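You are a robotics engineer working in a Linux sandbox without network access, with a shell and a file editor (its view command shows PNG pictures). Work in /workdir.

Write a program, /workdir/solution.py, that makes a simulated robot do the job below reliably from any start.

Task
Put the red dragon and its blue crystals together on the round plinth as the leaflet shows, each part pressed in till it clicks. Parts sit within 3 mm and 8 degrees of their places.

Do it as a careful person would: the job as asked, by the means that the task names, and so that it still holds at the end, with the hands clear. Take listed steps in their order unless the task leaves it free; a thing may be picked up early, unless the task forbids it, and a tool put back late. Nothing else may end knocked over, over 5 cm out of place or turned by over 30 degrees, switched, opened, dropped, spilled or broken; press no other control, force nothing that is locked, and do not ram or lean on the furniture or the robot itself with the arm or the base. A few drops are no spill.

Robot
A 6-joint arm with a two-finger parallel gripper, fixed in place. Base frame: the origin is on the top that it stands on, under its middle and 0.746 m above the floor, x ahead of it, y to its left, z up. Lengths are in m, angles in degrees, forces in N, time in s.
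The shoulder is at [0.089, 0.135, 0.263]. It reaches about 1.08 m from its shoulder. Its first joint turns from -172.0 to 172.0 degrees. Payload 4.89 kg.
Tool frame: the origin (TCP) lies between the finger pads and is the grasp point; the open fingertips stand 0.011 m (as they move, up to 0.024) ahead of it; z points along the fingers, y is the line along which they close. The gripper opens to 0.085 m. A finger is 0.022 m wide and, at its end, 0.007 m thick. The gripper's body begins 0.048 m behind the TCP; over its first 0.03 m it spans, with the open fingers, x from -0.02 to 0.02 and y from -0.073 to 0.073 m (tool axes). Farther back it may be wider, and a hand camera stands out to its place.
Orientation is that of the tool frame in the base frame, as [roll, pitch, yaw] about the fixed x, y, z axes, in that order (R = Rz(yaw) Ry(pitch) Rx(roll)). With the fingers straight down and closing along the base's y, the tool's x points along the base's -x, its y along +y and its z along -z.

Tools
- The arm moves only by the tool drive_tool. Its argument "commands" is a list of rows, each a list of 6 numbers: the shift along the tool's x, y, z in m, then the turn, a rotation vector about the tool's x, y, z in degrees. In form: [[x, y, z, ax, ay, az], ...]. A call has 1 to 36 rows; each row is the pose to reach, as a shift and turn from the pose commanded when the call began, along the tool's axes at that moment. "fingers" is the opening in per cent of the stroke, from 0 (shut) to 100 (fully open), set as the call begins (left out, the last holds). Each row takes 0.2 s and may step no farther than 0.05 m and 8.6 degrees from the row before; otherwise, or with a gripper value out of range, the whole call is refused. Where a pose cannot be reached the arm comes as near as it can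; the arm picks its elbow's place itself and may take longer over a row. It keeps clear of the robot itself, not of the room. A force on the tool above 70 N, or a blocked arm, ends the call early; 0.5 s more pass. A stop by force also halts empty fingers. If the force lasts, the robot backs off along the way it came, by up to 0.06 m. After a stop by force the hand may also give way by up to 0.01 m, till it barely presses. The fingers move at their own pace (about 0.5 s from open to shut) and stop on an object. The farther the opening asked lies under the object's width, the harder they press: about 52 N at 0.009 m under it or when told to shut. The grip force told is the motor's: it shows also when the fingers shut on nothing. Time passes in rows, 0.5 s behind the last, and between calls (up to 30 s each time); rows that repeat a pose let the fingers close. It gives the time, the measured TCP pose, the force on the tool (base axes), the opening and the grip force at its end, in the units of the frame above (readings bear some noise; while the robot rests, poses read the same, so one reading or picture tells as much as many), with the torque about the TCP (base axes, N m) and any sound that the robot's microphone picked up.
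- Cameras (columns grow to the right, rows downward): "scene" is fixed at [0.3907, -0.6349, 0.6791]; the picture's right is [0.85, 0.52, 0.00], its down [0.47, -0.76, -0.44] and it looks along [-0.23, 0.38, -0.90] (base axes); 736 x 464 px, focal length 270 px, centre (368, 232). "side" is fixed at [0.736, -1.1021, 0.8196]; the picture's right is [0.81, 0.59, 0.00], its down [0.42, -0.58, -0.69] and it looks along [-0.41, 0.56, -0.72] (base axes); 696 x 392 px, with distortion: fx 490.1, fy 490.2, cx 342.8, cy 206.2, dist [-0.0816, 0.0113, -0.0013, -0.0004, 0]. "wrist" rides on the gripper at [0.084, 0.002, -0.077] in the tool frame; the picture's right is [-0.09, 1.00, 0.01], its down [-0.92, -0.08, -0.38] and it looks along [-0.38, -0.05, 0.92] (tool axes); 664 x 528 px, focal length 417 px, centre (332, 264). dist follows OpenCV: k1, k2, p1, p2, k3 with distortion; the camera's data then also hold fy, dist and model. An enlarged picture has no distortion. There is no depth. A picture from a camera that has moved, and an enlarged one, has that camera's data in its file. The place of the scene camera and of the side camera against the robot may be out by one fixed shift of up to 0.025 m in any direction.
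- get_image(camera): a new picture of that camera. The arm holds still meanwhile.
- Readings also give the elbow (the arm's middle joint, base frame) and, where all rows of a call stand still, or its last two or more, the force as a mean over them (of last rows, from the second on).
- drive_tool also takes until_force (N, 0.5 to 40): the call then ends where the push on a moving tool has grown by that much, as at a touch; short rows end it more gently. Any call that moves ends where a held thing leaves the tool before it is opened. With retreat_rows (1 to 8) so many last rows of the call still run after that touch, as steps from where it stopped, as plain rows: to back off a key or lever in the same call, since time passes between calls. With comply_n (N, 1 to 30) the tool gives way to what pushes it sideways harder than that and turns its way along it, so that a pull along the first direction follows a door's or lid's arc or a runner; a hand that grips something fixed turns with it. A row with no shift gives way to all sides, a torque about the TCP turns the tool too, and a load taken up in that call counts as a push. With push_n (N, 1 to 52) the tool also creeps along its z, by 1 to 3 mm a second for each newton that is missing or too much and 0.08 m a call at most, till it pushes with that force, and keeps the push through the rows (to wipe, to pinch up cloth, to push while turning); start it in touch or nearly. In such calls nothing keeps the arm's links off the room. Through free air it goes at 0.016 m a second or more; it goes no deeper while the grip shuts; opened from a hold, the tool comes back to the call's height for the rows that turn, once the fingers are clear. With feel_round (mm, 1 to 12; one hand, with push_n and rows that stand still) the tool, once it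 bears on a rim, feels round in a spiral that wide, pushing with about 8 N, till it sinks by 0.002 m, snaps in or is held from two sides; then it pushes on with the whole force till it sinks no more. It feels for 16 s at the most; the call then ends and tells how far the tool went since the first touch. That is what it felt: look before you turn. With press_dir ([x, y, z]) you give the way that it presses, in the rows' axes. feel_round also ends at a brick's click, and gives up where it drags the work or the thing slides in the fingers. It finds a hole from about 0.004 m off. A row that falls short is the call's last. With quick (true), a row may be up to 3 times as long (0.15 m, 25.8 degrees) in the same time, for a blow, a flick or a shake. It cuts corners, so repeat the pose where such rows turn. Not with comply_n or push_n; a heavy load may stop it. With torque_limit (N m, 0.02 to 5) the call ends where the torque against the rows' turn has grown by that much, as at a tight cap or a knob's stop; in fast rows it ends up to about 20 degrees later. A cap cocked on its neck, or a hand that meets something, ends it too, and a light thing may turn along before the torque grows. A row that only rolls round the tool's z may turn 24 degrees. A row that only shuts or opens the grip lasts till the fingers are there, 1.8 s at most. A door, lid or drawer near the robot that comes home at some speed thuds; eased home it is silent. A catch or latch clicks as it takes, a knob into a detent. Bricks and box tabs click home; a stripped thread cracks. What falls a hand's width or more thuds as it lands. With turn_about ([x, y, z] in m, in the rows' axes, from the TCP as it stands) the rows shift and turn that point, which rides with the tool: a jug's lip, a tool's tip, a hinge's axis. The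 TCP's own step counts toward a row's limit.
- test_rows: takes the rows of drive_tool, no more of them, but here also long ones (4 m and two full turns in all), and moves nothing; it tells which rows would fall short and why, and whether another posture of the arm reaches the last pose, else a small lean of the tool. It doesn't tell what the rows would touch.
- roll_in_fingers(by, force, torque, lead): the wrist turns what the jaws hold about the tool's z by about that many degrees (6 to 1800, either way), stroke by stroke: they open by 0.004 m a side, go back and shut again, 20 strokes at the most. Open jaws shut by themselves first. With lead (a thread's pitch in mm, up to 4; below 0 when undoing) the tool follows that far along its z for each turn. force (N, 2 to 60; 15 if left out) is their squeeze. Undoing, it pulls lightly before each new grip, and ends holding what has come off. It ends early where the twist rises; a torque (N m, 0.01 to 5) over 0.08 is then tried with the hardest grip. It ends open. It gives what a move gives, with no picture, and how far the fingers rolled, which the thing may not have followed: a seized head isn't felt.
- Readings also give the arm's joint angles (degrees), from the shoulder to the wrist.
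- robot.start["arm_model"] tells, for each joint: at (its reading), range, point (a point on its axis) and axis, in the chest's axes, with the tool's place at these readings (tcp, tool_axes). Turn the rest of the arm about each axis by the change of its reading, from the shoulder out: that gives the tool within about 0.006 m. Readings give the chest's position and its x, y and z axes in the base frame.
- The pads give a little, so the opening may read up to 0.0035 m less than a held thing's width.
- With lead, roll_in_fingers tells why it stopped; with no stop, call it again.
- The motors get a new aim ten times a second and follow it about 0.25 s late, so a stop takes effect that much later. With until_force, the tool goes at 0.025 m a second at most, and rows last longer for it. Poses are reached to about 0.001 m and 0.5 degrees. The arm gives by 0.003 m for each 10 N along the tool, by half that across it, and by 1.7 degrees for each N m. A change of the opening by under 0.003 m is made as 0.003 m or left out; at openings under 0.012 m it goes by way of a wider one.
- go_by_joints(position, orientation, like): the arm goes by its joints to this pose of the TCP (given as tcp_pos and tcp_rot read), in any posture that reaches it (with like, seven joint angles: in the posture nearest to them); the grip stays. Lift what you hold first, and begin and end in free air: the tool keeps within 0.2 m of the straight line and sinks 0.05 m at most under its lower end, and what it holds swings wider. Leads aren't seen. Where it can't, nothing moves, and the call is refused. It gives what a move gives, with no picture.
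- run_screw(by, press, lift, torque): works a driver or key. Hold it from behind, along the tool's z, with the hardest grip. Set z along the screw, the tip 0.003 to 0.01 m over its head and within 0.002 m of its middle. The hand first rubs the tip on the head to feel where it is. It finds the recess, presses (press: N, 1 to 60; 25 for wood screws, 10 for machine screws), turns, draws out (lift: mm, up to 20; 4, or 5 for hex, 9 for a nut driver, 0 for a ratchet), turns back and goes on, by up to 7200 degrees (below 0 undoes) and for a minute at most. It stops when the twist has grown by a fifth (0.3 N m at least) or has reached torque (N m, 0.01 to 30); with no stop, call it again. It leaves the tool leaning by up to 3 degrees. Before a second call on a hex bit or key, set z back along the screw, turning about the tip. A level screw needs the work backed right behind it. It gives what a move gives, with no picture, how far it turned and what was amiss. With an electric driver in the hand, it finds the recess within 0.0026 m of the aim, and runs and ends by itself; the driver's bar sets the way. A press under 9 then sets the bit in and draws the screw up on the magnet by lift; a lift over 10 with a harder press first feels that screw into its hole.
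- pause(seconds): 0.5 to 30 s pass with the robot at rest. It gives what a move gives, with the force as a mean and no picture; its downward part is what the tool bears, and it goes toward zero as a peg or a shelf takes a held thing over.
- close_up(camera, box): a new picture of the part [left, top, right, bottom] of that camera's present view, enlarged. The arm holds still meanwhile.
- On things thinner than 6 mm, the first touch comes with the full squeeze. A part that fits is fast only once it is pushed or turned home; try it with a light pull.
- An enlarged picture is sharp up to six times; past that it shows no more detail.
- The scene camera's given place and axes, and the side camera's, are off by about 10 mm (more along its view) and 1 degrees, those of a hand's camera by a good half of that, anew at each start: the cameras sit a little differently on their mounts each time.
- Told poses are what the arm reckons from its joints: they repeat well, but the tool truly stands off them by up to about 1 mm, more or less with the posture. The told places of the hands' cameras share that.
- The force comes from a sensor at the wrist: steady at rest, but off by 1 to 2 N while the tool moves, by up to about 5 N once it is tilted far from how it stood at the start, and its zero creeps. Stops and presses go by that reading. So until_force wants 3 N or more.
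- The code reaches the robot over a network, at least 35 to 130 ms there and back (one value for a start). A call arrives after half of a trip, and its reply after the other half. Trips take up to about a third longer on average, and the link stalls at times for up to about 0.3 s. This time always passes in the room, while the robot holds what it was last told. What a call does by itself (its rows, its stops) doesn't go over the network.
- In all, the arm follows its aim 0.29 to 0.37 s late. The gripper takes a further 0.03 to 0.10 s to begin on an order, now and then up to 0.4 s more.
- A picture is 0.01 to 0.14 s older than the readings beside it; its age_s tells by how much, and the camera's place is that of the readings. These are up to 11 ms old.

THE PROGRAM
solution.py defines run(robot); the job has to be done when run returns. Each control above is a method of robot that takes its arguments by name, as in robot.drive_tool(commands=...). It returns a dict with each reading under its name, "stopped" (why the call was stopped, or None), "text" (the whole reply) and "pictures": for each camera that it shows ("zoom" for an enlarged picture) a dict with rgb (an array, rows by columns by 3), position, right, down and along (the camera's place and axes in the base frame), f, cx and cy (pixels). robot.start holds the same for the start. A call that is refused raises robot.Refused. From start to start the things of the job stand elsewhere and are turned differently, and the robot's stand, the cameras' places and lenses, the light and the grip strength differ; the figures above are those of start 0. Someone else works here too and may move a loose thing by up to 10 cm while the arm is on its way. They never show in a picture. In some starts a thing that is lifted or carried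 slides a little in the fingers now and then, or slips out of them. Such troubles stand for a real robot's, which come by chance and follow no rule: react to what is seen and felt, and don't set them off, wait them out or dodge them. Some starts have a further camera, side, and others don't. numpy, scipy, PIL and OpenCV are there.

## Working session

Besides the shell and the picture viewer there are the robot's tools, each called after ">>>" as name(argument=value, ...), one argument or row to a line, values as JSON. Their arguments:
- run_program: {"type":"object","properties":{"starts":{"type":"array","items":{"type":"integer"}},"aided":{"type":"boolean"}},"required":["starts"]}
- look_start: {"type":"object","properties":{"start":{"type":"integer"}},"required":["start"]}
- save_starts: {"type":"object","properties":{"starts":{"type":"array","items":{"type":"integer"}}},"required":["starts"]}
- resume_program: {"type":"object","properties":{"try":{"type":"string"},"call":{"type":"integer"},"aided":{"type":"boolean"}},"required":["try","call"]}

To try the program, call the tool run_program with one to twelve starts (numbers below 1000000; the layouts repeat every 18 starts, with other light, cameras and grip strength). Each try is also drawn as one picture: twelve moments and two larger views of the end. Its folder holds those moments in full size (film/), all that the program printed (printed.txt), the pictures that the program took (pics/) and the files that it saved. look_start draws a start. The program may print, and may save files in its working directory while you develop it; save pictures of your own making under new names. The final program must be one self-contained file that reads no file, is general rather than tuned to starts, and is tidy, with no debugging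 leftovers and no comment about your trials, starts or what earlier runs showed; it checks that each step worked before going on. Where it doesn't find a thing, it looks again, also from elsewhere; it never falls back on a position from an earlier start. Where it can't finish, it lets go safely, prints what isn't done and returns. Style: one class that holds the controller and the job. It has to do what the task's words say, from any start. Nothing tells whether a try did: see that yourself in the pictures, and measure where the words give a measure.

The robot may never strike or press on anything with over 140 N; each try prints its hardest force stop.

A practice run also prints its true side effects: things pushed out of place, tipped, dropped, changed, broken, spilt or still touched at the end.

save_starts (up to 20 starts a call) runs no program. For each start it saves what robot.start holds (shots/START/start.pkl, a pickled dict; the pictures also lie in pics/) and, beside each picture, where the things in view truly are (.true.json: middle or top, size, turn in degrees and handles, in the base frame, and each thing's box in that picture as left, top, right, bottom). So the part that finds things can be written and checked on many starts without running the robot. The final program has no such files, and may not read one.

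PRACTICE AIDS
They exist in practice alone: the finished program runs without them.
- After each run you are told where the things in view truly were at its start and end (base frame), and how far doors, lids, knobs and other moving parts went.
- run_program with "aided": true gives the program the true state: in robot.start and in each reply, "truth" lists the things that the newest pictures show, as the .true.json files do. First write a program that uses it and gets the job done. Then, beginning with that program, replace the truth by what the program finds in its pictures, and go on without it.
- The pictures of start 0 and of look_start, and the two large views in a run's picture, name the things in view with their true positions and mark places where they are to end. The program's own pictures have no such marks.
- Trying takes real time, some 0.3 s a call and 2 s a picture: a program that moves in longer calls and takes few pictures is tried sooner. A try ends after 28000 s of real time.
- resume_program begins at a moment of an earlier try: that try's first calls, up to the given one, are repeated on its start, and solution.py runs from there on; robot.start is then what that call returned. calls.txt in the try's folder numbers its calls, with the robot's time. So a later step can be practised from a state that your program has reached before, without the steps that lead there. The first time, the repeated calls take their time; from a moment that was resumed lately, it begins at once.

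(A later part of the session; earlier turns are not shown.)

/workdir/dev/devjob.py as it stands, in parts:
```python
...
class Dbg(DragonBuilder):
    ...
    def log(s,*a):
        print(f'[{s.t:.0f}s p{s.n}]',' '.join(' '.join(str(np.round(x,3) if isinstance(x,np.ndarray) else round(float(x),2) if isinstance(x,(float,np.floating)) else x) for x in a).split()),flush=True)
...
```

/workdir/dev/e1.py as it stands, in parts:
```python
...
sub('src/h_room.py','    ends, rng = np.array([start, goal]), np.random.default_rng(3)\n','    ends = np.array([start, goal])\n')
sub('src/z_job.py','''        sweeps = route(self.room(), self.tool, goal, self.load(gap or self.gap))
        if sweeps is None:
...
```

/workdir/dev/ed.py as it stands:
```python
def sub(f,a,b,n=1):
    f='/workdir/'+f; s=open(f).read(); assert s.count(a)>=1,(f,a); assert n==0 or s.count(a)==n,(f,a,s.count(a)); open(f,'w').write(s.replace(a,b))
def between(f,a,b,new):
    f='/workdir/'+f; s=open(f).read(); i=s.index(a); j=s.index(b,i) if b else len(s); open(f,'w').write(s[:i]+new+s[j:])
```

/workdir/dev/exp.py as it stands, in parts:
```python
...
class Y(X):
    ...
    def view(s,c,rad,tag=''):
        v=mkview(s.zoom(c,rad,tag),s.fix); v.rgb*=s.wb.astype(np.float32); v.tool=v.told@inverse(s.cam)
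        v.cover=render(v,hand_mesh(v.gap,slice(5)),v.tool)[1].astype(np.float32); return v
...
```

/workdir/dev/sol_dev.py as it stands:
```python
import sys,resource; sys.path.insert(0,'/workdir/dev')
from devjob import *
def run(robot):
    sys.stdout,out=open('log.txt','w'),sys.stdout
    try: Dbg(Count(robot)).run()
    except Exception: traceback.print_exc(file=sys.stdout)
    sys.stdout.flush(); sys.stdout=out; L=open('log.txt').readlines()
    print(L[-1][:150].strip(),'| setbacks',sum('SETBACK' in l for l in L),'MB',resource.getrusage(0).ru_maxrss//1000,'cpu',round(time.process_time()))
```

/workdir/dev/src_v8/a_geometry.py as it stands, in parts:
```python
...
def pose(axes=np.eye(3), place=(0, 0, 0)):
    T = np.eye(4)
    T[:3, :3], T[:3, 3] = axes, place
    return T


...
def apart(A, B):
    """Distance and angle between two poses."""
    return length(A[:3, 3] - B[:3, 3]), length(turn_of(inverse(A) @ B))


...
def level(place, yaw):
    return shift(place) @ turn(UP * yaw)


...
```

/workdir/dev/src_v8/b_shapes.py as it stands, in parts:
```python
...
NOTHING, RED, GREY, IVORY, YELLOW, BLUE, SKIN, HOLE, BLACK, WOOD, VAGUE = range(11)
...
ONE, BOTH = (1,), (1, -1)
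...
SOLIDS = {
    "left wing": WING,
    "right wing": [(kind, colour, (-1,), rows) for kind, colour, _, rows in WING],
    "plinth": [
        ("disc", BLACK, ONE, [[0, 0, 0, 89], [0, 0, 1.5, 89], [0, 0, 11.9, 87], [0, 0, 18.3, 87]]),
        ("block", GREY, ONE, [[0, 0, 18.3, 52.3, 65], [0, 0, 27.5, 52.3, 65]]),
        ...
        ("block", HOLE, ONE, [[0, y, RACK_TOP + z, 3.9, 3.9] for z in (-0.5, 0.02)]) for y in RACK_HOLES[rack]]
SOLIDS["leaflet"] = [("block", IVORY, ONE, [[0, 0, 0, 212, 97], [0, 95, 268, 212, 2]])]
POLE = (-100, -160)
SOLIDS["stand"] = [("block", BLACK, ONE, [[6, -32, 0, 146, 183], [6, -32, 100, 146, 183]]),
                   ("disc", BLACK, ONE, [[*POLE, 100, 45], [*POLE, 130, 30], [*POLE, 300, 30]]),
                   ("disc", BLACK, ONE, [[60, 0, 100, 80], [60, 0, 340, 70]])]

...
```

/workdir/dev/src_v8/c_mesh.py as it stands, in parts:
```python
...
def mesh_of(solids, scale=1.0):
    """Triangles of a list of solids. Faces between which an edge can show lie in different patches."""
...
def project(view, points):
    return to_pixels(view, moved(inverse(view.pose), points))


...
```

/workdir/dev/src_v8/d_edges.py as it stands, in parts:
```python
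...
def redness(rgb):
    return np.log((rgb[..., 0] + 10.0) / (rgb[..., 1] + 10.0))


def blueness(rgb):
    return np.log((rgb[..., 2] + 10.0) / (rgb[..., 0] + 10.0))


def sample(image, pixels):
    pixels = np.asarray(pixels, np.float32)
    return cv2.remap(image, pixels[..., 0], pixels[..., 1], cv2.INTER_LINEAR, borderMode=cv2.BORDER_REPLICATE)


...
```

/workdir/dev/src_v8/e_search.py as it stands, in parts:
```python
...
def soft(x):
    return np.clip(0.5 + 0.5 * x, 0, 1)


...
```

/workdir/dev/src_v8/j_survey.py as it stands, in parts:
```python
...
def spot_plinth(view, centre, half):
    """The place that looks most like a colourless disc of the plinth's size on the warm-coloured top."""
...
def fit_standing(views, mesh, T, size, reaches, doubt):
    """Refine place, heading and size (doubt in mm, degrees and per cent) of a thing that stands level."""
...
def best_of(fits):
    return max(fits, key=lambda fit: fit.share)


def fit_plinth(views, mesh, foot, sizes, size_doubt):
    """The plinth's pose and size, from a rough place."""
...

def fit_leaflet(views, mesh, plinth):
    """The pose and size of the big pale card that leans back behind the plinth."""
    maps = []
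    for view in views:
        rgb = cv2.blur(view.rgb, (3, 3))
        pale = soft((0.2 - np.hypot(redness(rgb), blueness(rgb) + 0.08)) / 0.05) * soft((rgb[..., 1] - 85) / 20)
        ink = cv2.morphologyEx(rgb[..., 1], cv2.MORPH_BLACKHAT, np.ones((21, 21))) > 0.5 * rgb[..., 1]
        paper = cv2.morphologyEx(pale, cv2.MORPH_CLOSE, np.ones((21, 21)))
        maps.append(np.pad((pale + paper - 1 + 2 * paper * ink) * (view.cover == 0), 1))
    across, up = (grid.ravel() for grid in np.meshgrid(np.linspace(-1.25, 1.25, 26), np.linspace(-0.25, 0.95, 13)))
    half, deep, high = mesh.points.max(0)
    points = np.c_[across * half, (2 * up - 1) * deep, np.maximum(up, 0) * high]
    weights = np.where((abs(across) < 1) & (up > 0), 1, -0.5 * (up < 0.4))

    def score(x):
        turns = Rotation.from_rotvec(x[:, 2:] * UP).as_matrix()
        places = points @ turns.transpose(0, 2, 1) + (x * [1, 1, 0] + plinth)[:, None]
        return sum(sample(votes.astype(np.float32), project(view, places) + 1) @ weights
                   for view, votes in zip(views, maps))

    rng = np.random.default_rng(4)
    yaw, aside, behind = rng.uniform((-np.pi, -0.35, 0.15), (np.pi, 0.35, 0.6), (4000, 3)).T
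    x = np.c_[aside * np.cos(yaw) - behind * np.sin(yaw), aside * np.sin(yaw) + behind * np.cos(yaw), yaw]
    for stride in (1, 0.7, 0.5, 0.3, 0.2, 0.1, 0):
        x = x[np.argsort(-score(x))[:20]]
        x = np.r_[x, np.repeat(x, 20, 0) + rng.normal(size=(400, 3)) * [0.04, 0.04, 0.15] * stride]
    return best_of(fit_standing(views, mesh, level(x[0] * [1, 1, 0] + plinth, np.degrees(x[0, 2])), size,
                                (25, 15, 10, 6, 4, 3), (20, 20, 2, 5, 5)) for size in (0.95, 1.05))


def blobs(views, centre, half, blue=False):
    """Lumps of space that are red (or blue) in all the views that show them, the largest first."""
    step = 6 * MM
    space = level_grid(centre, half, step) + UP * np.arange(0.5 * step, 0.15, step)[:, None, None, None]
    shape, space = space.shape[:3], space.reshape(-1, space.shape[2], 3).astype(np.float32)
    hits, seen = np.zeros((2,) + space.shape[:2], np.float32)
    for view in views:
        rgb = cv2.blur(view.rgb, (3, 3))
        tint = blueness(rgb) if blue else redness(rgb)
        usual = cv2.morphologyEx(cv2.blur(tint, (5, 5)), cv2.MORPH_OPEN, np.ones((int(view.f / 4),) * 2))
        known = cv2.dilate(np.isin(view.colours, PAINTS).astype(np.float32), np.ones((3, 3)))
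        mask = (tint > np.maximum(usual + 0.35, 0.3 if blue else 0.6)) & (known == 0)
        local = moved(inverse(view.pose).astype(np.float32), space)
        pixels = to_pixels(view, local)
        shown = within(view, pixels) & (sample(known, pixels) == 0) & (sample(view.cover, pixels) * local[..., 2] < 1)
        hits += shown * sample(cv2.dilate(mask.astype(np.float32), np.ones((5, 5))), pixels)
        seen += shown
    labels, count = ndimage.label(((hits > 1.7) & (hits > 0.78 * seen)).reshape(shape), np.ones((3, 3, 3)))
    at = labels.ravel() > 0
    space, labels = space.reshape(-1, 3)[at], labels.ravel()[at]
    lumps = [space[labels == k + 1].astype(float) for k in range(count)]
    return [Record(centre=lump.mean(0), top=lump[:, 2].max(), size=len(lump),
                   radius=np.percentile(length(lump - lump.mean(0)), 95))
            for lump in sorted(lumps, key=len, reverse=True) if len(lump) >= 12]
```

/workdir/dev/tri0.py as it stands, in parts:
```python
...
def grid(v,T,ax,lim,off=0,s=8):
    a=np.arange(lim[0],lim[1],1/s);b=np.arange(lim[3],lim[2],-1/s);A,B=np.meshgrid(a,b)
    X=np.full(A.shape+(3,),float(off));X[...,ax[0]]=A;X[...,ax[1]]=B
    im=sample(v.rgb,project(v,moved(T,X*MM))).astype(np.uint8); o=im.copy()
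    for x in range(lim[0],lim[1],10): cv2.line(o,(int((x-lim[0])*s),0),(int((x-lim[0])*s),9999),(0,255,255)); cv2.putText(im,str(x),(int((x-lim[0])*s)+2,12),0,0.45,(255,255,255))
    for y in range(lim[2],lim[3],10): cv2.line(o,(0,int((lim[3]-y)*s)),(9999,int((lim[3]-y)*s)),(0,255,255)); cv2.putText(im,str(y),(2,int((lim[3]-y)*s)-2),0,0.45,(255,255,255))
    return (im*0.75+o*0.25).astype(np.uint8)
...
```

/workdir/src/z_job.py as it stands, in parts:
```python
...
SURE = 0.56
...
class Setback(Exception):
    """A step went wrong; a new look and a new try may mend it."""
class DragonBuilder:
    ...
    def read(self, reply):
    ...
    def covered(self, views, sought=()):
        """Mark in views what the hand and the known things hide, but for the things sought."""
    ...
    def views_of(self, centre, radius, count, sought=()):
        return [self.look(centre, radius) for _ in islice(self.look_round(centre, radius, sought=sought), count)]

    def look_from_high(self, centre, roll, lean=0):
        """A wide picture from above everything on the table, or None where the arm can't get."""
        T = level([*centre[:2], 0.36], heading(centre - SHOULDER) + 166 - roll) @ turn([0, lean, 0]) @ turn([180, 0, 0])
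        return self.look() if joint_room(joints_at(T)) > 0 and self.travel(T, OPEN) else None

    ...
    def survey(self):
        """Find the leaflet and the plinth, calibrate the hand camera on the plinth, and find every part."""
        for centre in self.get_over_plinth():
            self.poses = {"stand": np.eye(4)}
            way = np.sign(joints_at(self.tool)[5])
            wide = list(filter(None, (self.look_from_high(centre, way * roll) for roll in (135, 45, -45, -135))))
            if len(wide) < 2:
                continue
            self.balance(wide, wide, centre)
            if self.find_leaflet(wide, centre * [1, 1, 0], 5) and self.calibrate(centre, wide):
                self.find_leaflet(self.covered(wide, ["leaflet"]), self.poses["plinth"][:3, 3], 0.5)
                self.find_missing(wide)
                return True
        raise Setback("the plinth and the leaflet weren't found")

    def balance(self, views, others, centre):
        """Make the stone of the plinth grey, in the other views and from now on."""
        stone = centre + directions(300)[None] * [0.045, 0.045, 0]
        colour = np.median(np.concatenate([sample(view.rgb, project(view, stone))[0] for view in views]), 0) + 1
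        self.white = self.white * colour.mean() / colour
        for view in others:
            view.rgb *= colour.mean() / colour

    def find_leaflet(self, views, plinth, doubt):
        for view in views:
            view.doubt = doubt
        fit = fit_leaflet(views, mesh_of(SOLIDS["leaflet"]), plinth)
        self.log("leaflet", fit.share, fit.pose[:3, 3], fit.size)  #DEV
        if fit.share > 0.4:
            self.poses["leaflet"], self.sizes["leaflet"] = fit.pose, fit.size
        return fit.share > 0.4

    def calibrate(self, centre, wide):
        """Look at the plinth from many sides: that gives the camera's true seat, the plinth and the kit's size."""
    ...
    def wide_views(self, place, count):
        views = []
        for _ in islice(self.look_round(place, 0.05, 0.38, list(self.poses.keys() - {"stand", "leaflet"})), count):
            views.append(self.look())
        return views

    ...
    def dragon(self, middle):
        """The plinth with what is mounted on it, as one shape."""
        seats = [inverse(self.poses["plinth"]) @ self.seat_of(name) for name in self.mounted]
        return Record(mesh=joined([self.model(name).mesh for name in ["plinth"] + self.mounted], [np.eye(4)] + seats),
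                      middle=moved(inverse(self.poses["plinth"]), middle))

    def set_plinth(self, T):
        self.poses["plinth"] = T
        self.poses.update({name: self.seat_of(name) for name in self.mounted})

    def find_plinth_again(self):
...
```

```bash
cd /workdir; sed -n 1,30p src/b_shapes.py; grep -n "VAGUE\|PAINTS" src/*.py | grep -v b_shapes; cat src/h_room.py
```

```text
# ---------------------------------------------------------------- the kit, in mm at full size

# A solid is a kind, a colour, the sides (x or -x) that it stands on, and cross-sections: x, y, z and half widths.
NOTHING, RED, GREY, IVORY, YELLOW, BLUE, SKIN, HOLE, BLACK, WOOD, VAGUE = range(11)
PAINTS = (RED, SKIN, BLUE, YELLOW, IVORY)
ONE, BOTH = (1,), (1, -1)
WINGS, RACKS = ("right wing", "left wing"), ("right rack", "left rack")
WING = [
    ("block", GREY, ONE, [[0, 0, -10.5, 2.1, 2.1], [0, 0, -8.9, 3.7, 3.7], [0, 0, 0, 3.7, 3.7]]),
    ("stack", RED, ONE, [[0, 0, 0, 8.3], [0.7, 0, 11.1, 7.4]]),
    ("tube", RED, ONE, [[0.2, 0.1, 7, 6.9], [4.1, 0.9, 37, 6.1], [11, -0.1, 66, 5.8]]),
    ("ball", RED, ONE, [[11.9, -0.4, 69.7, 6.4, 6.3, 6.5]]),
    ("cone", IVORY, ONE, [[12.6, 0.6, 71, 3.1], [9.7, -2.8, 82.3, 0.2]]),
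    ("tube", RED, ONE, [[11.9, -0.4, 69.7, 3.3], [38.4, 1.8, 88.9, 2.3], [65.7, 4.1, 103.7, 1.1]]),
    ("tube", RED, ONE, [[11.9, -0.4, 69.7, 3.3], [58.8, 4.8, 73.8, 2.3], [109.5, 10.7, 73, 1.2]]),
    ("tube", RED, ONE, [[11.9, -0.4, 69.7, 3.2], [58, 6.9, 51.4, 2.2], [101.9, 14, 29, 1.1]]),
    ("tube", RED, ONE, [[11.9, -0.4, 69.7, 3.3], [34, 4.6, 42.5, 2.2], [56.3, 9.8, 9.6, 1.1]]),
    ("sheet", SKIN, ONE, [[11.9, -0.4, 69.7], [65.7, 4.1, 103.7], [69.4, 5, 92], [82, 7.2, 81.5], [109.5, 10.7, 73],
                          [95, 10, 60.5], [92, 11, 48], [96, 12.6, 37.5], [101.9, 14, 29], [81.8, 11.4, 29.8],
                          [67.5, 9.8, 26], [59.3, 9.5, 17.5], [56.3, 9.8, 9.6], [42.9, 7.4, 16.6], [29.2, 5.1, 19.8],
                          [18, 3.5, 19], [4, 1.8, 11]]),
]
SOLIDS = {
    "left wing": WING,
    "right wing": [(kind, colour, (-1,), rows) for kind, colour, _, rows in WING],
    "plinth": [
        ("disc", BLACK, ONE, [[0, 0, 0, 89], [0, 0, 1.5, 89], [0, 0, 11.9, 87], [0, 0, 18.3, 87]]),
        ("block", GREY, ONE, [[0, 0, 18.3, 52.3, 65], [0, 0, 27.5, 52.3, 65]]),
        ("block", HOLE, ONE, [[0, 8.4, 27, 30, 44.6], [0, 8.4, 27.52, 30, 44.6]]),
        ("block", HOLE, ONE, [[37.7, -51.3, 27, 11.1, 11.1], [37.7, -51.3, 27.52, 11.1, 11.1]]),
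src/d_edges.py:42:    keep = (length(normal) > 42) & ((unit(normal) * (outer - inner)).sum(1) > 0.7) & (colour != VAGUE).all(1)
src/e_search.py:20:    votes = np.zeros((VAGUE + 1,) + red.shape, np.float32)
src/e_search.py:54:    votes *= (view.cover * seen[2] < 1) & ((votes < 0) | ~np.isin(view.colours, PAINTS + (WOOD,)))
src/j_survey.py:92:        known = cv2.dilate(np.isin(view.colours, PAINTS).astype(np.float32), np.ones((3, 3)))
# ---------------------------------------------------------------- keeping clear of things

def thinned(points, step):
    return points[np.unique(np.floor(points / step) @ [1, 1e4, 1e8], return_index=True)[1]]


def surface(mesh, step):
    """Points all over a mesh, about a step apart."""
    corners = mesh.points[mesh.faces]
    areas = length(np.cross(corners[:, 1] - corners[:, 0], corners[:, 2] - corners[:, 0])) / 2
    face = spread(np.ceil(2 * areas / step ** 2))[0]
    shares = np.random.default_rng(2).dirichlet((0.7, 0.7, 0.7), len(face))
    return thinned(np.r_[mesh.points, np.einsum("nk,nkd->nd", shares, corners[face])], step)


def filled(solids):
    """Solids with their sheets as the fingers meet them: somewhat thicker, and without scallops."""
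    for kind, colour, sides, rows in solids:
        if kind == "sheet":
            rows = np.array(rows)[ConvexHull(np.array(rows)[:, ::2]).vertices]
            yield kind, colour, sides, rows + [0, 1.8, 0]
        yield kind, colour, sides, rows


@cache
def model_of(name, scale):
    return Record(mesh=mesh_of(SOLIDS[name], scale),
                  skin=surface(mesh_of(filled(SOLIDS[name]), scale), {"stand": 12, "leaflet": 5}.get(name, 2) * MM))


@cache
def hand_balls(gap):
    """Balls (x, y, z, radius) that fill the hand at an opening."""
    x, z = gap / 2 / MM, fingertip(gap) / MM
    rim = [(y, z - 1) for y in range(-10, 11, 5)] + [(y, z - back) for y in (-10, 10) for back in (6, 12, 20, 30)]
    balls = [[side * (x + out), y, ahead, 1] for side in BOTH for out in (1, 6.5) for y, ahead in rim]
    counts = (5, 4), (6, 2), (5, 4), (4, 2), (3, 2), (2, 3), (4, 1), (3, 1), (5, 1), (3, 2)
    for piece, ((kind, _, sides, rows), (along, across)) in enumerate(zip(hand_solids(gap), counts)):
        stations = (np.arange(along) + 0.5) / along * (len(rows) - 1)
        for row in np.array([np.interp(stations, range(len(rows)), column) for column in np.transpose(rows)]).T:
            radius = min(row[3:])
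            balls += [[side * (row[0] + k * (row[3] - radius)), row[1] + k * (row[-1] - radius), row[2],
                       radius * (1.25 if piece > 2 and kind != "disc" else 1)]
                      for side in sides for k in np.linspace(-1, 1, across)]
    return np.array(balls)[:, [1, 0, 2, 3]] * [-MM, MM, MM, MM]


def arm_balls(joints):
    corners = arm_at(joints)[1]
    aside, link = unit(corners[:, 4] - corners[:, 3]), unit(corners[:, 5] - corners[:, 4])
    centres = [corners[:, int(k)] * (1 - k % 1) + corners[:, int(k) + 1] * (k % 1)
               for k in (0.6, 0.8, 1, 1.5, 2, 2.2, 2.4, 2.6, 2.8, 3, 3.5, 4, 4.5, 5, 5.8)]
    centres = np.stack(centres + [corners[:, 3] - 0.02 * aside, corners[:, 4] - 0.02 * link], 1)
    return np.concatenate([centres, np.full_like(centres[..., :1], 0.068)], -1)


def cloud_of(points, step):
    """Points, with a search tree for exact distances to them and a grid of rough ones."""
    cells = np.round((points - points.min(0)) / step).astype(int)
    empty = np.ones(cells.max(0) + 1, bool)
    empty[tuple(cells.T)] = False
    return Record(tree=cKDTree(points, balanced_tree=False), corner=points.min(0), step=step,
                  rough=ndimage.distance_transform_edt(empty, step).astype(np.float32))


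@lru_cache(3)
def cloud_around(things):
    return cloud_of(np.concatenate([moved(np.reshape(T, (4, 4)), model_of(name, scale).skin)
                                    for name, scale, T in things]), 0.01)


def distance_to(cloud, balls, most):
    """For each set of balls, how far it is from a cloud, up to most."""
    at = (balls[..., :3] - cloud.corner) / cloud.step
    cells = (at + 0.5).astype(int).clip(0, np.array(cloud.rough.shape) - 1)
    at -= cells
    far = np.sqrt(cloud.rough[cells[..., 0], cells[..., 1], cells[..., 2]] ** 2
                  + np.einsum("...i,...i", at, at) * cloud.step ** 2) - balls[..., 3]
    slack, least = 1.4 * cloud.step, far.min(1, keepdims=True)
    close = (far < np.minimum(most, least + slack) + slack) & (least > -slack)
    far[close] = cloud.tree.query(balls[close, :3])[0] - balls[close, 3]
    return np.minimum(far.min(1), most)


def carried(T, balls):
    centres = balls[..., :3] @ T[:, :3, :3].transpose(0, 2, 1) + T[:, None, :3, 3]
    return np.concatenate([centres, balls[..., 3:] + 0 * centres[..., :1]], -1)


def clearance(room, T, balls, most=0.015, floor=0.0):
    """For tool poses, how far the arm and the balls that ride with the tool are from everything; -1 out of reach."""
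    joints, clear = joints_at(T), np.full(len(T), -1.0)
    slack = 3 * MM * joint_room(joints)
    reached = slack > 0
    balls = np.concatenate([carried(T, balls)[reached], arm_balls(joints[reached])], 1)
    above = (balls[..., 2] - balls[..., 3]).min(1) - room.table - (floor + 0 * clear)[reached]
    before = ((room.wall[:3, 3] - balls[..., :3]) @ room.wall[:3, 1] - balls[..., 3]).min(1)
    clear[reached] = np.min([slack[reached], above, before, distance_to(room.cloud, balls, most)], 0)
    return clear


def straight(A, B, step):
    """Tool poses from just after A to B."""
    distance, turned = apart(A, B)
    count = int(max(distance / step, turned / 7)) + 1
    return [shift((B[:3, 3] - A[:3, 3]) * k) @ A @ turn(turn_of(inverse(A) @ B) * k)
            for k in np.arange(1, count + 1) / count]


def sweep(A, B):
    """Close tool poses from A to B: the TCP goes straight and the hand turns as evenly moving joints would turn it."""
    a, b = joints_at(A), joints_at(B)
    turns = Rotation.from_matrix(arm_at(np.linspace(a, b, 21))[0][:, :3, :3])
    count = int(max(apart(A, B)[0] / 0.013, np.degrees((turns[1:] * turns[:-1].inv()).magnitude().max()) * 8)) + 2
    T = arm_at(np.linspace(a, b, count))[0]
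    T[:, :3, 3] = np.linspace(A[:3, 3], B[:3, 3], count)
    return T


def route(room, start, goal, balls, rng):
    """Sweeps that lead clear of everything from start to goal, or None."""
    ends = np.array([start, goal])
    if np.isnan(joints_at(ends)).any():
        return None
    at_ends = clearance(room, ends, balls)
    at_ends -= 0.3 * abs(at_ends) + 0.5 * MM

    def free(T):
        away = T[:, None, :3, 3] - ends[:, :3, 3]
        turned = length((T[:, None, :3, :3] - ends[:, :3, :3]).reshape(-1, 2, 9))
        needed = np.minimum((at_ends + 0.1 * np.maximum(length(away) - 0.04, 0) + 0.01 * turned).min(1), 0.012)
        floor = np.clip(2 * (length(away[..., :2]).min(1) - 0.04), 0, room.floor)
        return clearance(room, T, balls, floor=floor) >= needed

    stops = [shift(UP * rise) @ T @ shift(-UP * back) for T in (start, goal) for back in (0, 0.04, 0.08)
             for rise in (0, 0.03, 0.06, 0.1, 0.15, 0.2, 0.3) if rise or back]
    direct = sweep(start, goal)
    for share, size in zip(rng.uniform(-0.4, 1.4, 90).clip(0, 1), rng.random(90)):
        T = direct[round(share * (len(direct) - 1))]
        stops.append(shift((rng.normal(size=3) * 0.1 + 0.25 * UP * rng.random()) * size) @ T
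                     @ turn(rng.normal(size=3) * 20 * size * (0 < share < 1)))
    stops, inward = np.array(stops), room.wall[:3, 1]
    over_table = stops[:, :3, 3] @ inward > min(room.edge, *ends[:, :3, 3] @ inward) - 0.005
    stops = np.r_[ends, stops[over_table & free(stops) & (joint_room(joints_at(stops)) > 0)]]
    joints = joints_at(stops)
    costs = length(stops[:, None, :3, 3] - stops[:, :3, 3]) + length(joints[:, None] - joints) * MM + 0.04
    tested, nearness = {}, np.exp(-costs / 0.2)
    while len(tested) < 400:
        before = dijkstra(costs, indices=1, return_predecessors=True)[1]
        if before[0] < 0:
            break
        a, sweeps = 0, []
        while a != 1:
            b = before[a]
            if (a, b) not in tested:
                T = tested[a, b] = sweep(stops[a], stops[b])
                if not (free(T[::5]).all() and free(T).all() and abs(np.diff(joints_at(T), axis=0)).max() < 12):
                    costs[a, b] = costs[b, a] = 0
                    # Sweeps between stops near these two are likely to be blocked as well.
                    alike = np.outer(nearness[a], nearness[b])
                    costs += 0.05 * (alike + alike.T) * (costs > 0)
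                    break
            sweeps.append(tested[a, b])
            a = b
        else:
            return sweeps
    return None
```

```bash
cd /workdir; cat > /tmp/e.py <<'E'
import sys; sys.path.insert(0,'dev')
from ed import *
s=open('src/j_survey.py').read()
a=s.index('def fit_leaflet'); b=s.index('def blobs')
s=s[:a]+'''def printed_paper(view):
    """A map that is 1 on pale paper with red print near by, a little under 0 on other pale things and else -1."""
    rgb = cv2.blur(view.rgb, (3, 3))
    pale = soft((0.2 - np.hypot(redness(rgb), blueness(rgb) + 0.08)) / 0.05) * soft((rgb[..., 1] - 75) / 20)
    paper = cv2.morphologyEx(pale, cv2.MORPH_CLOSE, np.ones((41, 41)))
    ink = paper * (redness(rgb) > 0.25) * (cv2.blur(pale, (71, 71)) > 0.55) * (view.cover == 0)
    votes = paper * (0.8 + 120 * cv2.GaussianBlur(ink, (0, 0), 40).clip(0, 0.01)) - 1
    return np.pad(votes * (view.cover == 0), 1).astype(np.float32)


def fit_leaflet(views, plinth):
    """The pose and size of the big printed card that leans back behind the plinth."""
    maps, mesh = [printed_paper(view) for view in views], mesh_of(LEAFLET_OUTLINE)
    across, up = (grid.ravel() for grid in np.meshgrid(np.linspace(-1.25, 1.25, 26), np.linspace(-0.25, 0.95, 13)))
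    half, deep, high = mesh.points.max(0)
    points = np.c_[across * half, (2 * up - 1) * deep, np.maximum(up, 0) * high]
    face = (abs(across) < 1) & (up > 0)

    def votes(x):
        turns = Rotation.from_rotvec(x[:, 2:] * UP).as_matrix()
        places = points @ turns.transpose(0, 2, 1) + (x * [1, 1, 0] + plinth)[:, None]
        return sum(sample(paper, project(view, places) + 1) for view, paper in zip(views, maps))

    rng = np.random.default_rng(4)
    yaw, aside, behind = rng.uniform((-np.pi, -0.35, 0.15), (np.pi, 0.35, 0.6), (4000, 3)).T
    x = np.c_[aside * np.cos(yaw) - behind * np.sin(yaw), aside * np.sin(yaw) + behind * np.cos(yaw), yaw]
    for stride in (1, 0.7, 0.5, 0.3, 0.2, 0.1, 0):
        x = x[np.argsort(-votes(x) @ np.where(face, 1, -0.5 * (up < 0.4)))[:20]]
        x = np.r_[x, np.repeat(x, 20, 0) + rng.normal(size=(400, 3)) * [0.04, 0.04, 0.15] * stride]
    fit = best_of(fit_standing(views, mesh, level(x[0] * [1, 1, 0] + plinth, np.degrees(x[0, 2])), size,
                               (25, 15, 10, 6, 4, 3), (20, 20, 2, 5, 5)) for size in (0.95, 1.05))
    fit.share *= votes(x)[0] @ face > 50
    return fit


'''+s[b:]
open('src/j_survey.py','w').write(s)
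sub('src/b_shapes.py','''SOLIDS["leaflet"] = [("block", IVORY, ONE, [[0, 0, 0, 212, 97], [0, 95, 268, 212, 2]])]
''','''SOLIDS["leaflet"] = [("block", IVORY, ONE, [[0, 0, 0, 212, 97], [0, 95, 268, 212, 2]])]
# Only the leaflet's lower part stands out against what is behind it.
LEAFLET_OUTLINE = [("block", IVORY, ONE, [[0, 0, 0, 212, 97], [0, 38, 107, 212, 59]]),
                   ("block", VAGUE, ONE, [[0, 38, 107, 212, 59], [0, 95, 268, 212, 2]])]
''')
sub('src/z_job.py','''            wide = list(filter(None, (self.look_from_high(centre, way * roll) for roll in (135, 45, -45, -135))))
            if len(wide) < 2:
                continue
            self.balance(wide, wide, centre)
            if self.find_leaflet(wide, centre * [1, 1, 0], 5) and self.calibrate(centre, wide):
                self.find_leaflet(self.covered(wide, ["leaflet"]), self.poses["plinth"][:3, 3], 0.5)
''','''            around = [self.look_from_high(centre, way * roll, lean) for roll in (135, 45, -45, -135) for lean in (0, 22)]
            wide, around = list(filter(None, around[::2])), list(filter(None, around))
            if len(wide) < 2:
                continue
            self.balance(wide, around, centre)
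            if self.find_leaflet(around, centre * [1, 1, 0], 5) and self.calibrate(centre, around):
                self.find_leaflet(self.covered(around, ["leaflet"]), self.poses["plinth"][:3, 3], 0.5)
''')
sub('src/z_job.py','fit = fit_leaflet(views, mesh_of(SOLIDS["leaflet"]), plinth)','fit = fit_leaflet(views, plinth)')
E
python3 /tmp/e.py; cat dev/ed.py; cat src/f_calibrate.py; cat src/i_grasp.py
```

```text
def sub(f,a,b,n=1):
    f='/workdir/'+f; s=open(f).read(); assert s.count(a)>=1,(f,a); assert n==0 or s.count(a)==n,(f,a,s.count(a)); open(f,'w').write(s.replace(a,b))
def between(f,a,b,new):
    f='/workdir/'+f; s=open(f).read(); i=s.index(a); j=s.index(b,i) if b else len(s); open(f,'w').write(s[:i]+new+s[j:])
# ---------------------------------------------------------------- the hand camera's true seat

def level_grid(centre, half, step):
    """A square of points on the level of centre; its columns run along x, its rows along y."""
    along = np.arange(-half, half, step)
    return np.stack(np.meshgrid(along, along, [0.0]), -1)[:, :, 0] + centre


def within(view, pixels, border=0):
    return ((pixels >= border) & (pixels < np.array(view.rgb.shape[1::-1]) - 1 - border)).all(-1)


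def features(view, centre):
    """Corners and blobs of the picture as seen from straight above: their places, pixels and descriptors."""
    half, step = 0.13, 0.4 * MM
    pixels = project(view, level_grid(centre, half, step))
    grey = sample(view.rgb, pixels).mean(2).astype(np.uint8)
    usable = within(view, pixels, 8) & (sample(view.cover, pixels) == 0)
    found, descriptors = cv2.SIFT_create(1500, contrastThreshold=0.008, enable_precise_upscale=True).detectAndCompute(
        grey, usable.astype(np.uint8))
    places = np.array([[k.pt[0] * step - half, k.pt[1] * step - half, 0] for k in found]).reshape(-1, 3) + centre
    return Record(places=places, pixels=project(view, places), descriptors=descriptors)


def camera_error(views, centre):
    """The step (mm, degrees) from the told camera pose to the true one, which makes matched rays meet.

    Also returns the points where they meet."""
    found = [features(view, centre) for view in views]
    pairs, lines = [], []
    for i, a in enumerate(found):
        for j, b in enumerate(found[:i]):
            if min(len(a.places), len(b.places)) < 2:
                continue
            for best, second in cv2.BFMatcher().knnMatch(a.descriptors, b.descriptors, k=2):
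                m, n = best.queryIdx, best.trainIdx
                if best.distance < 0.75 * second.distance and length(a.places[m] - b.places[n]) < 0.045:
                    pairs.append((i, j))
                    lines.append([np.r_[(seen - views[k].centre) / views[k].f, 1]
                                  for k, seen in ((i, a.pixels[m]), (j, b.pixels[n]))])
    if len(pairs) < 40:
        return np.zeros(6), np.zeros((0, 3))
    pairs, lines = np.array(pairs), np.array(lines)

    def meet(x):
        cameras = np.array([nudged(view.told, x[:6] + np.r_[x[6 + 3 * k:][:3], 0, 0, 0])
                            for k, view in enumerate(views)])[pairs]
        ray = np.einsum("nkij,nkj->nki", cameras[..., :3, :3], lines)
        base, across = cameras[:, 1, :3, 3] - cameras[:, 0, :3, 3], np.cross(ray[:, 0], ray[:, 1])
        depth = (np.cross(base, ray[:, 1]) * across).sum(1) / (across ** 2).sum(1)
        return (base * unit(across)).sum(1) / MM, cameras[:, 0, :3, 3] + ray[:, 0] * depth[:, None]

    doubt = np.r_[6, 6, 8, 0.7, 0.7, 0.7, np.full(3 * len(views), 0.15)]
    x = np.zeros(len(doubt))
    for softness in np.geomspace(30, 0.15, 40).clip(0.3):
        miss = meet(x)[0]
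        slopes = np.array([meet(x + d)[0] - miss for d in np.eye(len(x)) * 1e-3]).T / 1e-3
        weight = 1 / (1 + (miss / softness) ** 2) ** 2 / 0.3 ** 2
        x -= np.linalg.solve(slopes.T @ (slopes * weight[:, None]) + np.diag(doubt ** -2),
                             slopes.T @ (weight * miss) + x / doubt ** 2)
    miss, points = meet(x)
    camera_error.x = x  #DEV
    return x[:6], points[abs(miss) < 0.4]
# ---------------------------------------------------------------- grasps and regrasps

OPEN = 0.085
PLAY = 8 * MM
STAND_OFF = 0.035


def round_holds(a, b, width, cost, sides=range(0, 180, 20)):
    """Holds from many sides on the middle of a round limb that runs from a to b."""
    along = unit(np.subtract(b, a))
    across = unit([1, 0, 0] - along * along[0])
    return [(np.add(a, b) / 2, moved(turn(along * k), across), width, cost, False) for k in sides]


# Where a part can be held: middle, closing line, width (mm), cost, and whether the hold can press it home.
PEG_HOLDS = [((0, 0, -7), axis, 7.5, 5, False) for axis in ((1, 0, 0), (0, 1, 0))]
HOLDS = {
    "crystal": [((0, 0, z), axis, 21, cost, True) for axis in ((1, 0, 0), (0, 1, 0)) for z, cost in ((11, 0), (16.5, 0.7))]
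               + round_holds((0, 0, 37), (0, 0, 45), 10.5, 3) + [((0, 0, 25), (0, 0, 1), 50, 5, False)],
    "body": [((0, -2.1, 63), (1, 0, 0), 46.5, 0, True)] + [hold for x in BOTH for hold in (
        ((16 * x, -2.1, 67), (0, 1, 0), 16, 1, False), ((17 * x, -2.1, 35.7), (0, 0, 1), 71.4, 1, False),
        ((24 * x, 39, 4.7), (0, 0, 1), 9.5, 4, False))],
    "tail": [((0, 0.5, 7), (1, 0, 0), 20.5, 0, True)] + round_holds((0, 0, 2), (0, 1, 12), 20.5, 1, (-40, -20, 20, 40))
            + round_holds((1, 21, 23.3), (3.5, 35.6, 23.1), 15.4, 0.5, (*range(-90, 61, 15), 84))
            + round_holds((3, 35.6, 23), (9, 49.1, 23.4), 13.4, 3)
            + round_holds((22.5, 63, 29.5), (36, 67.5, 45), 10, 6.5, (-40, -20, 0))
            + round_holds((9.2, 49.7, 23), (21.4, 62.4, 29.2), 11.4, 12) + PEG_HOLDS,
    "neck": [((0, -8.3, 38), (1, 0, 0), 19.5, 0, True), ((0, -8.3, 38), (0, 1, 0), 19.5, 0.5, True),
             ((0, -4, 21), (1, 0, 0), 21.3, 0.5, True), ((0, -4.6, 23), (0, 1, 0.3), 20.3, 1, True),
             ((0, -2, 18), (0, 0, 1), 56.7, 3, False)]
            + round_holds((0, -3, 18), (0, -6, 28), 21, 4) + PEG_HOLDS,
    "head": [((0, -3.5, 14), (1, 0, 0), 25, 0, True), ((0, -18, 14), (0, 1, -0.1), 58.3, 2, False)]
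            + round_holds((0, -22, 16), (0, -40, 14.2), 14, 2) + PEG_HOLDS
            + [hold for x in BOTH for hold in round_holds((8.5 * x, 8, 25), (10.4 * x, 16, 32.7), 5.2, 4)],
}
for wing, x in zip(WINGS, (-1, 1)):
    HOLDS[wing] = [((4.5 * x, 0.8, 39), (0, 1, 0), 13, 0, True), ((10 * x, 0, 62), (0, 1, 0), 12.3, 2, False),
                   ((0, 0, 3), (1, 0, 0), 16, 2, False)] + PEG_HOLDS
    HOLDS[wing] += round_holds((2.8 * x, 0.7, 28), (6.4 * x, 0.8, 48), 13, 2)

# Which way is up, in a part's axes, when it rests on a table.
RESTS = {
    "crystal": [(0, 0, 1), (1, 0, 0), (-1, 0, 0), (0, 1, 0), (0, -1, 0)],
    "body": [(0, 0, 1), (0.99, 0, -0.15), (-0.99, 0, -0.15)],
    "tail": [(0.96, -0.26, 0.1), (0.77, -0.1, -0.62)],
    "neck": [(0.99, -0.08, -0.09), (-0.99, -0.08, -0.09), (0, -0.96, -0.29)],
    "head": [(0.94, 0.19, 0.27), (-0.94, 0.19, 0.27), (0.97, 0.18, -0.15), (-0.97, 0.18, -0.15)],
    **{wing: [(0.08 * x, -1, -0.04), (-0.16 * x, 0.99, 0)] for wing, x in zip(WINGS, (-1, 1))},
}


@cache
def bulk_of(name, scale):
    """Points on a part, without its small trimmings."""
    solids = [solid for solid in filled(SOLIDS[name])
              if solid[1] != YELLOW and not (solid[1] == IVORY and len(solid[3]) == 2)]
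    return surface(mesh_of(solids, scale), 1.5 * MM)


@cache
def grasps_of(name, scale):
    """Every way to hold a part: the tool's pose in the part's axes, the width, the cost and the hold's number."""
    cloud, found = cloud_of(bulk_of(name, scale), 1.5 * MM), []
    on_pad = [(depth, 0) for depth in (2, 3.2, 4.4, 5.5, 6.8, 9, 13)] + [
        (depth, aside * side) for depth, aside in ((2, 8), (3, 4), (5, 6), (7, 4), (10, 7)) for side in BOTH]
    roll, depth, aside = np.array([(np.radians(roll), *place) for roll in range(0, 360, 15) for place in on_pad]).T
    for number, (middle, axis, width, cost, firm) in enumerate(HOLDS[name]):
        y, width = unit(axis), width * scale * MM
        down = unit(np.cross(y, np.cross(y, [1e-3, 0, 1])))
        z = np.outer(np.cos(roll), down) + np.outer(np.sin(roll), np.cross(y, down))
        T = np.tile(np.eye(4), (len(z), 1, 1))
        T[:, :3, :3] = np.stack([np.cross(y, z), y + 0 * z, z], -1)
        T[:, :3, 3] = (np.multiply(middle, scale) + T[:, :3, 0] * aside[:, None] + z * depth[:, None]) * MM
        T[:, :3, 3] -= z * fingertip(width)
        keep = np.arange(len(T))
        for play, back, least in ((0, 0, -1.6), (PLAY, 0, -0.3), (PLAY, 0.01, 1), (PLAY, 0.025, 1)):
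            balls = carried(T[keep] @ shift(-back * UP), hand_balls(width + play))
            keep = keep[distance_to(cloud, balls, 2 * MM) > least * MM]
        cost = cost + 9 * np.exp(-(np.minimum(depth, 11 - abs(aside)) / 4.7) ** 2) + 0.04 * abs(aside)
        # The camera, on the tool's x side, sees little of a part that hangs away from it.
        shown = ((shape_of(name, scale).heart - T[:, :3, 3]) * T[:, :3, 0]).sum(1) / MM
        for side in BOTH:
            blind = firm * np.clip(-0.15 * side * shown - 1.8, 0, 2)
            found += [(T[k] * [side, side, 1, 1], width, cost[k] + blind[k], firm, number) for k in keep]
    return Record(**dict(zip(("pose", "width", "cost", "firm", "hold"), map(np.array, zip(*found)))))


def hold_costs(room, place, grips, widths, thorough):
    """How awkward it is to hold a part at a place in each way; only thorough costs regard what stands around."""
    T = place @ grips
    slack = joint_room(joints_at(T))
    cost = np.where(slack > 1, (angle(T[:, :3, 2], -UP) / 60) ** 3 + 2 * np.exp(-abs(slack) / 8), np.inf)
    cost[T[:, 2, 2] > 0.1] = np.inf
    for width in np.unique(widths):
        some = np.flatnonzero((widths == width) & (cost < np.inf))
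        balls = hand_balls(width + PLAY) + [0, 0, fingertip(width) - fingertip(width + PLAY), 0]
        clear = (T[some, 2, :3] @ balls[:, :3].T - balls[:, 3]).min(1) + T[some, 2, 3] - room.table
        for rise, back in ((0, 0), (0, STAND_OFF), (0.025, 0), (0, 0.015), (0.012, 0)) if thorough else ():
            free = clear > MM
            beside = shift(rise * UP) @ T[some[free]] @ shift(-back * UP)
            clear[free] = np.minimum(clear[free], clearance(room, beside, balls, 8 * MM))
        cost[some] += np.where(clear > MM, 2 * np.exp((1 - np.clip(clear / MM, 1, 8)) / 2), np.inf)
    return cost


def plan_moves(room, grasps, start, places, fit_to_end, doubts):
    """Find the cheapest chain of grasps and places that takes a part from its start to a place that is a goal.

    Returns each first grasp's total cost, and notes at each place the cost that is left from there."""
    first = hold_costs(room, start, grasps.pose, grasps.width, True) + grasps.cost + doubts
    goals, fees = np.flatnonzero([place.goal for place in places]), np.array([place.fee for place in places])
    if np.isinf(first).all() or not len(goals):
        return first + np.inf
    costs = np.array([hold_costs(room, place.pose, grasps.pose, grasps.width, False) for place in places], np.float32)
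    checked = set()
    while True:
        ending = costs[goals] + fees[goals, None]
        holding, target = np.where(fit_to_end, ending.min(0), np.inf), goals[ending.argmin(0)]
        done = np.ones(len(target), bool)
        for _ in range(5):
            taking = costs + (holding + grasps.cost + doubts + 3).astype(np.float32)
            left = taking.min(1) + fees
            putting = costs + left[:, None].astype(np.float32)
            better = putting.min(0) < holding
            holding, target = np.minimum(holding, putting.min(0)), np.where(better, putting.argmin(0), target)
            done &= ~better
        chain = [(first + holding).argmin()]
        while len(chain) < 6 and not done[chain[-1]]:
            chain.append(taking[target[chain[-1]]].argmin())
        unchecked = set(target[chain]) - checked
        if not unchecked or np.isinf(first + holding).all():
            plan_moves.chain, plan_moves.checked = target[chain], len(checked)  #DEV
            for place, cost in zip(places, left):
                place.left = cost
            return first + holding
        for k in unchecked:
            costs[k] = hold_costs(room, places[k].pose, grasps.pose, grasps.width, True)
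        checked |= unchecked
```

```bash
cd /workdir; cat > /tmp/e.py <<'E'
import sys; sys.path.insert(0,'dev')
from ed import *
between('src/z_job.py','    def find_plinth_again','    def check_around','''    def find_plinth_again(self):
        """Search for the plinth afresh; a fit that comes out just where it stood needn't be a sure one."""
        names, before = ["plinth"] + self.mounted, self.poses["plinth"]
        centre = before[:3, 3] + 0.018 * UP
        for _ in range(3):
            spots = [spot_plinth(view, centre, 0.35) for view in self.wide_views(centre, 2)]
            centre = max(spots, key=lambda spot: spot.score).place if spots else centre
            self.set_plinth(pose(before[:3, :3], np.r_[centre[:2], self.table]))
            views = self.covered(self.views_of(centre, 0.115, 3, names), names)
            fit = fit_plinth(views, self.dragon(centre).mesh, self.poses["plinth"][:3, 3], (1,), 0.01)
            self.log("plinth again", fit.share, fit.pose[:3, 3])  #DEV
            if fit.share > (0.4 if np.less(apart(before, fit.pose), (3 * MM, 2)).all() else SURE):
                return self.set_plinth(fit.pose)
        self.set_plinth(before)
        raise Setback("the plinth wasn't found again")

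''')
E
python3 /tmp/e.py; cp dev/sol_dev.py solution.py; rm -rf runs/049_*/pics; python3 -c "
import sys; sys.path.insert(0,'dev')
from devjob import *"
```

```text
(no output)
```

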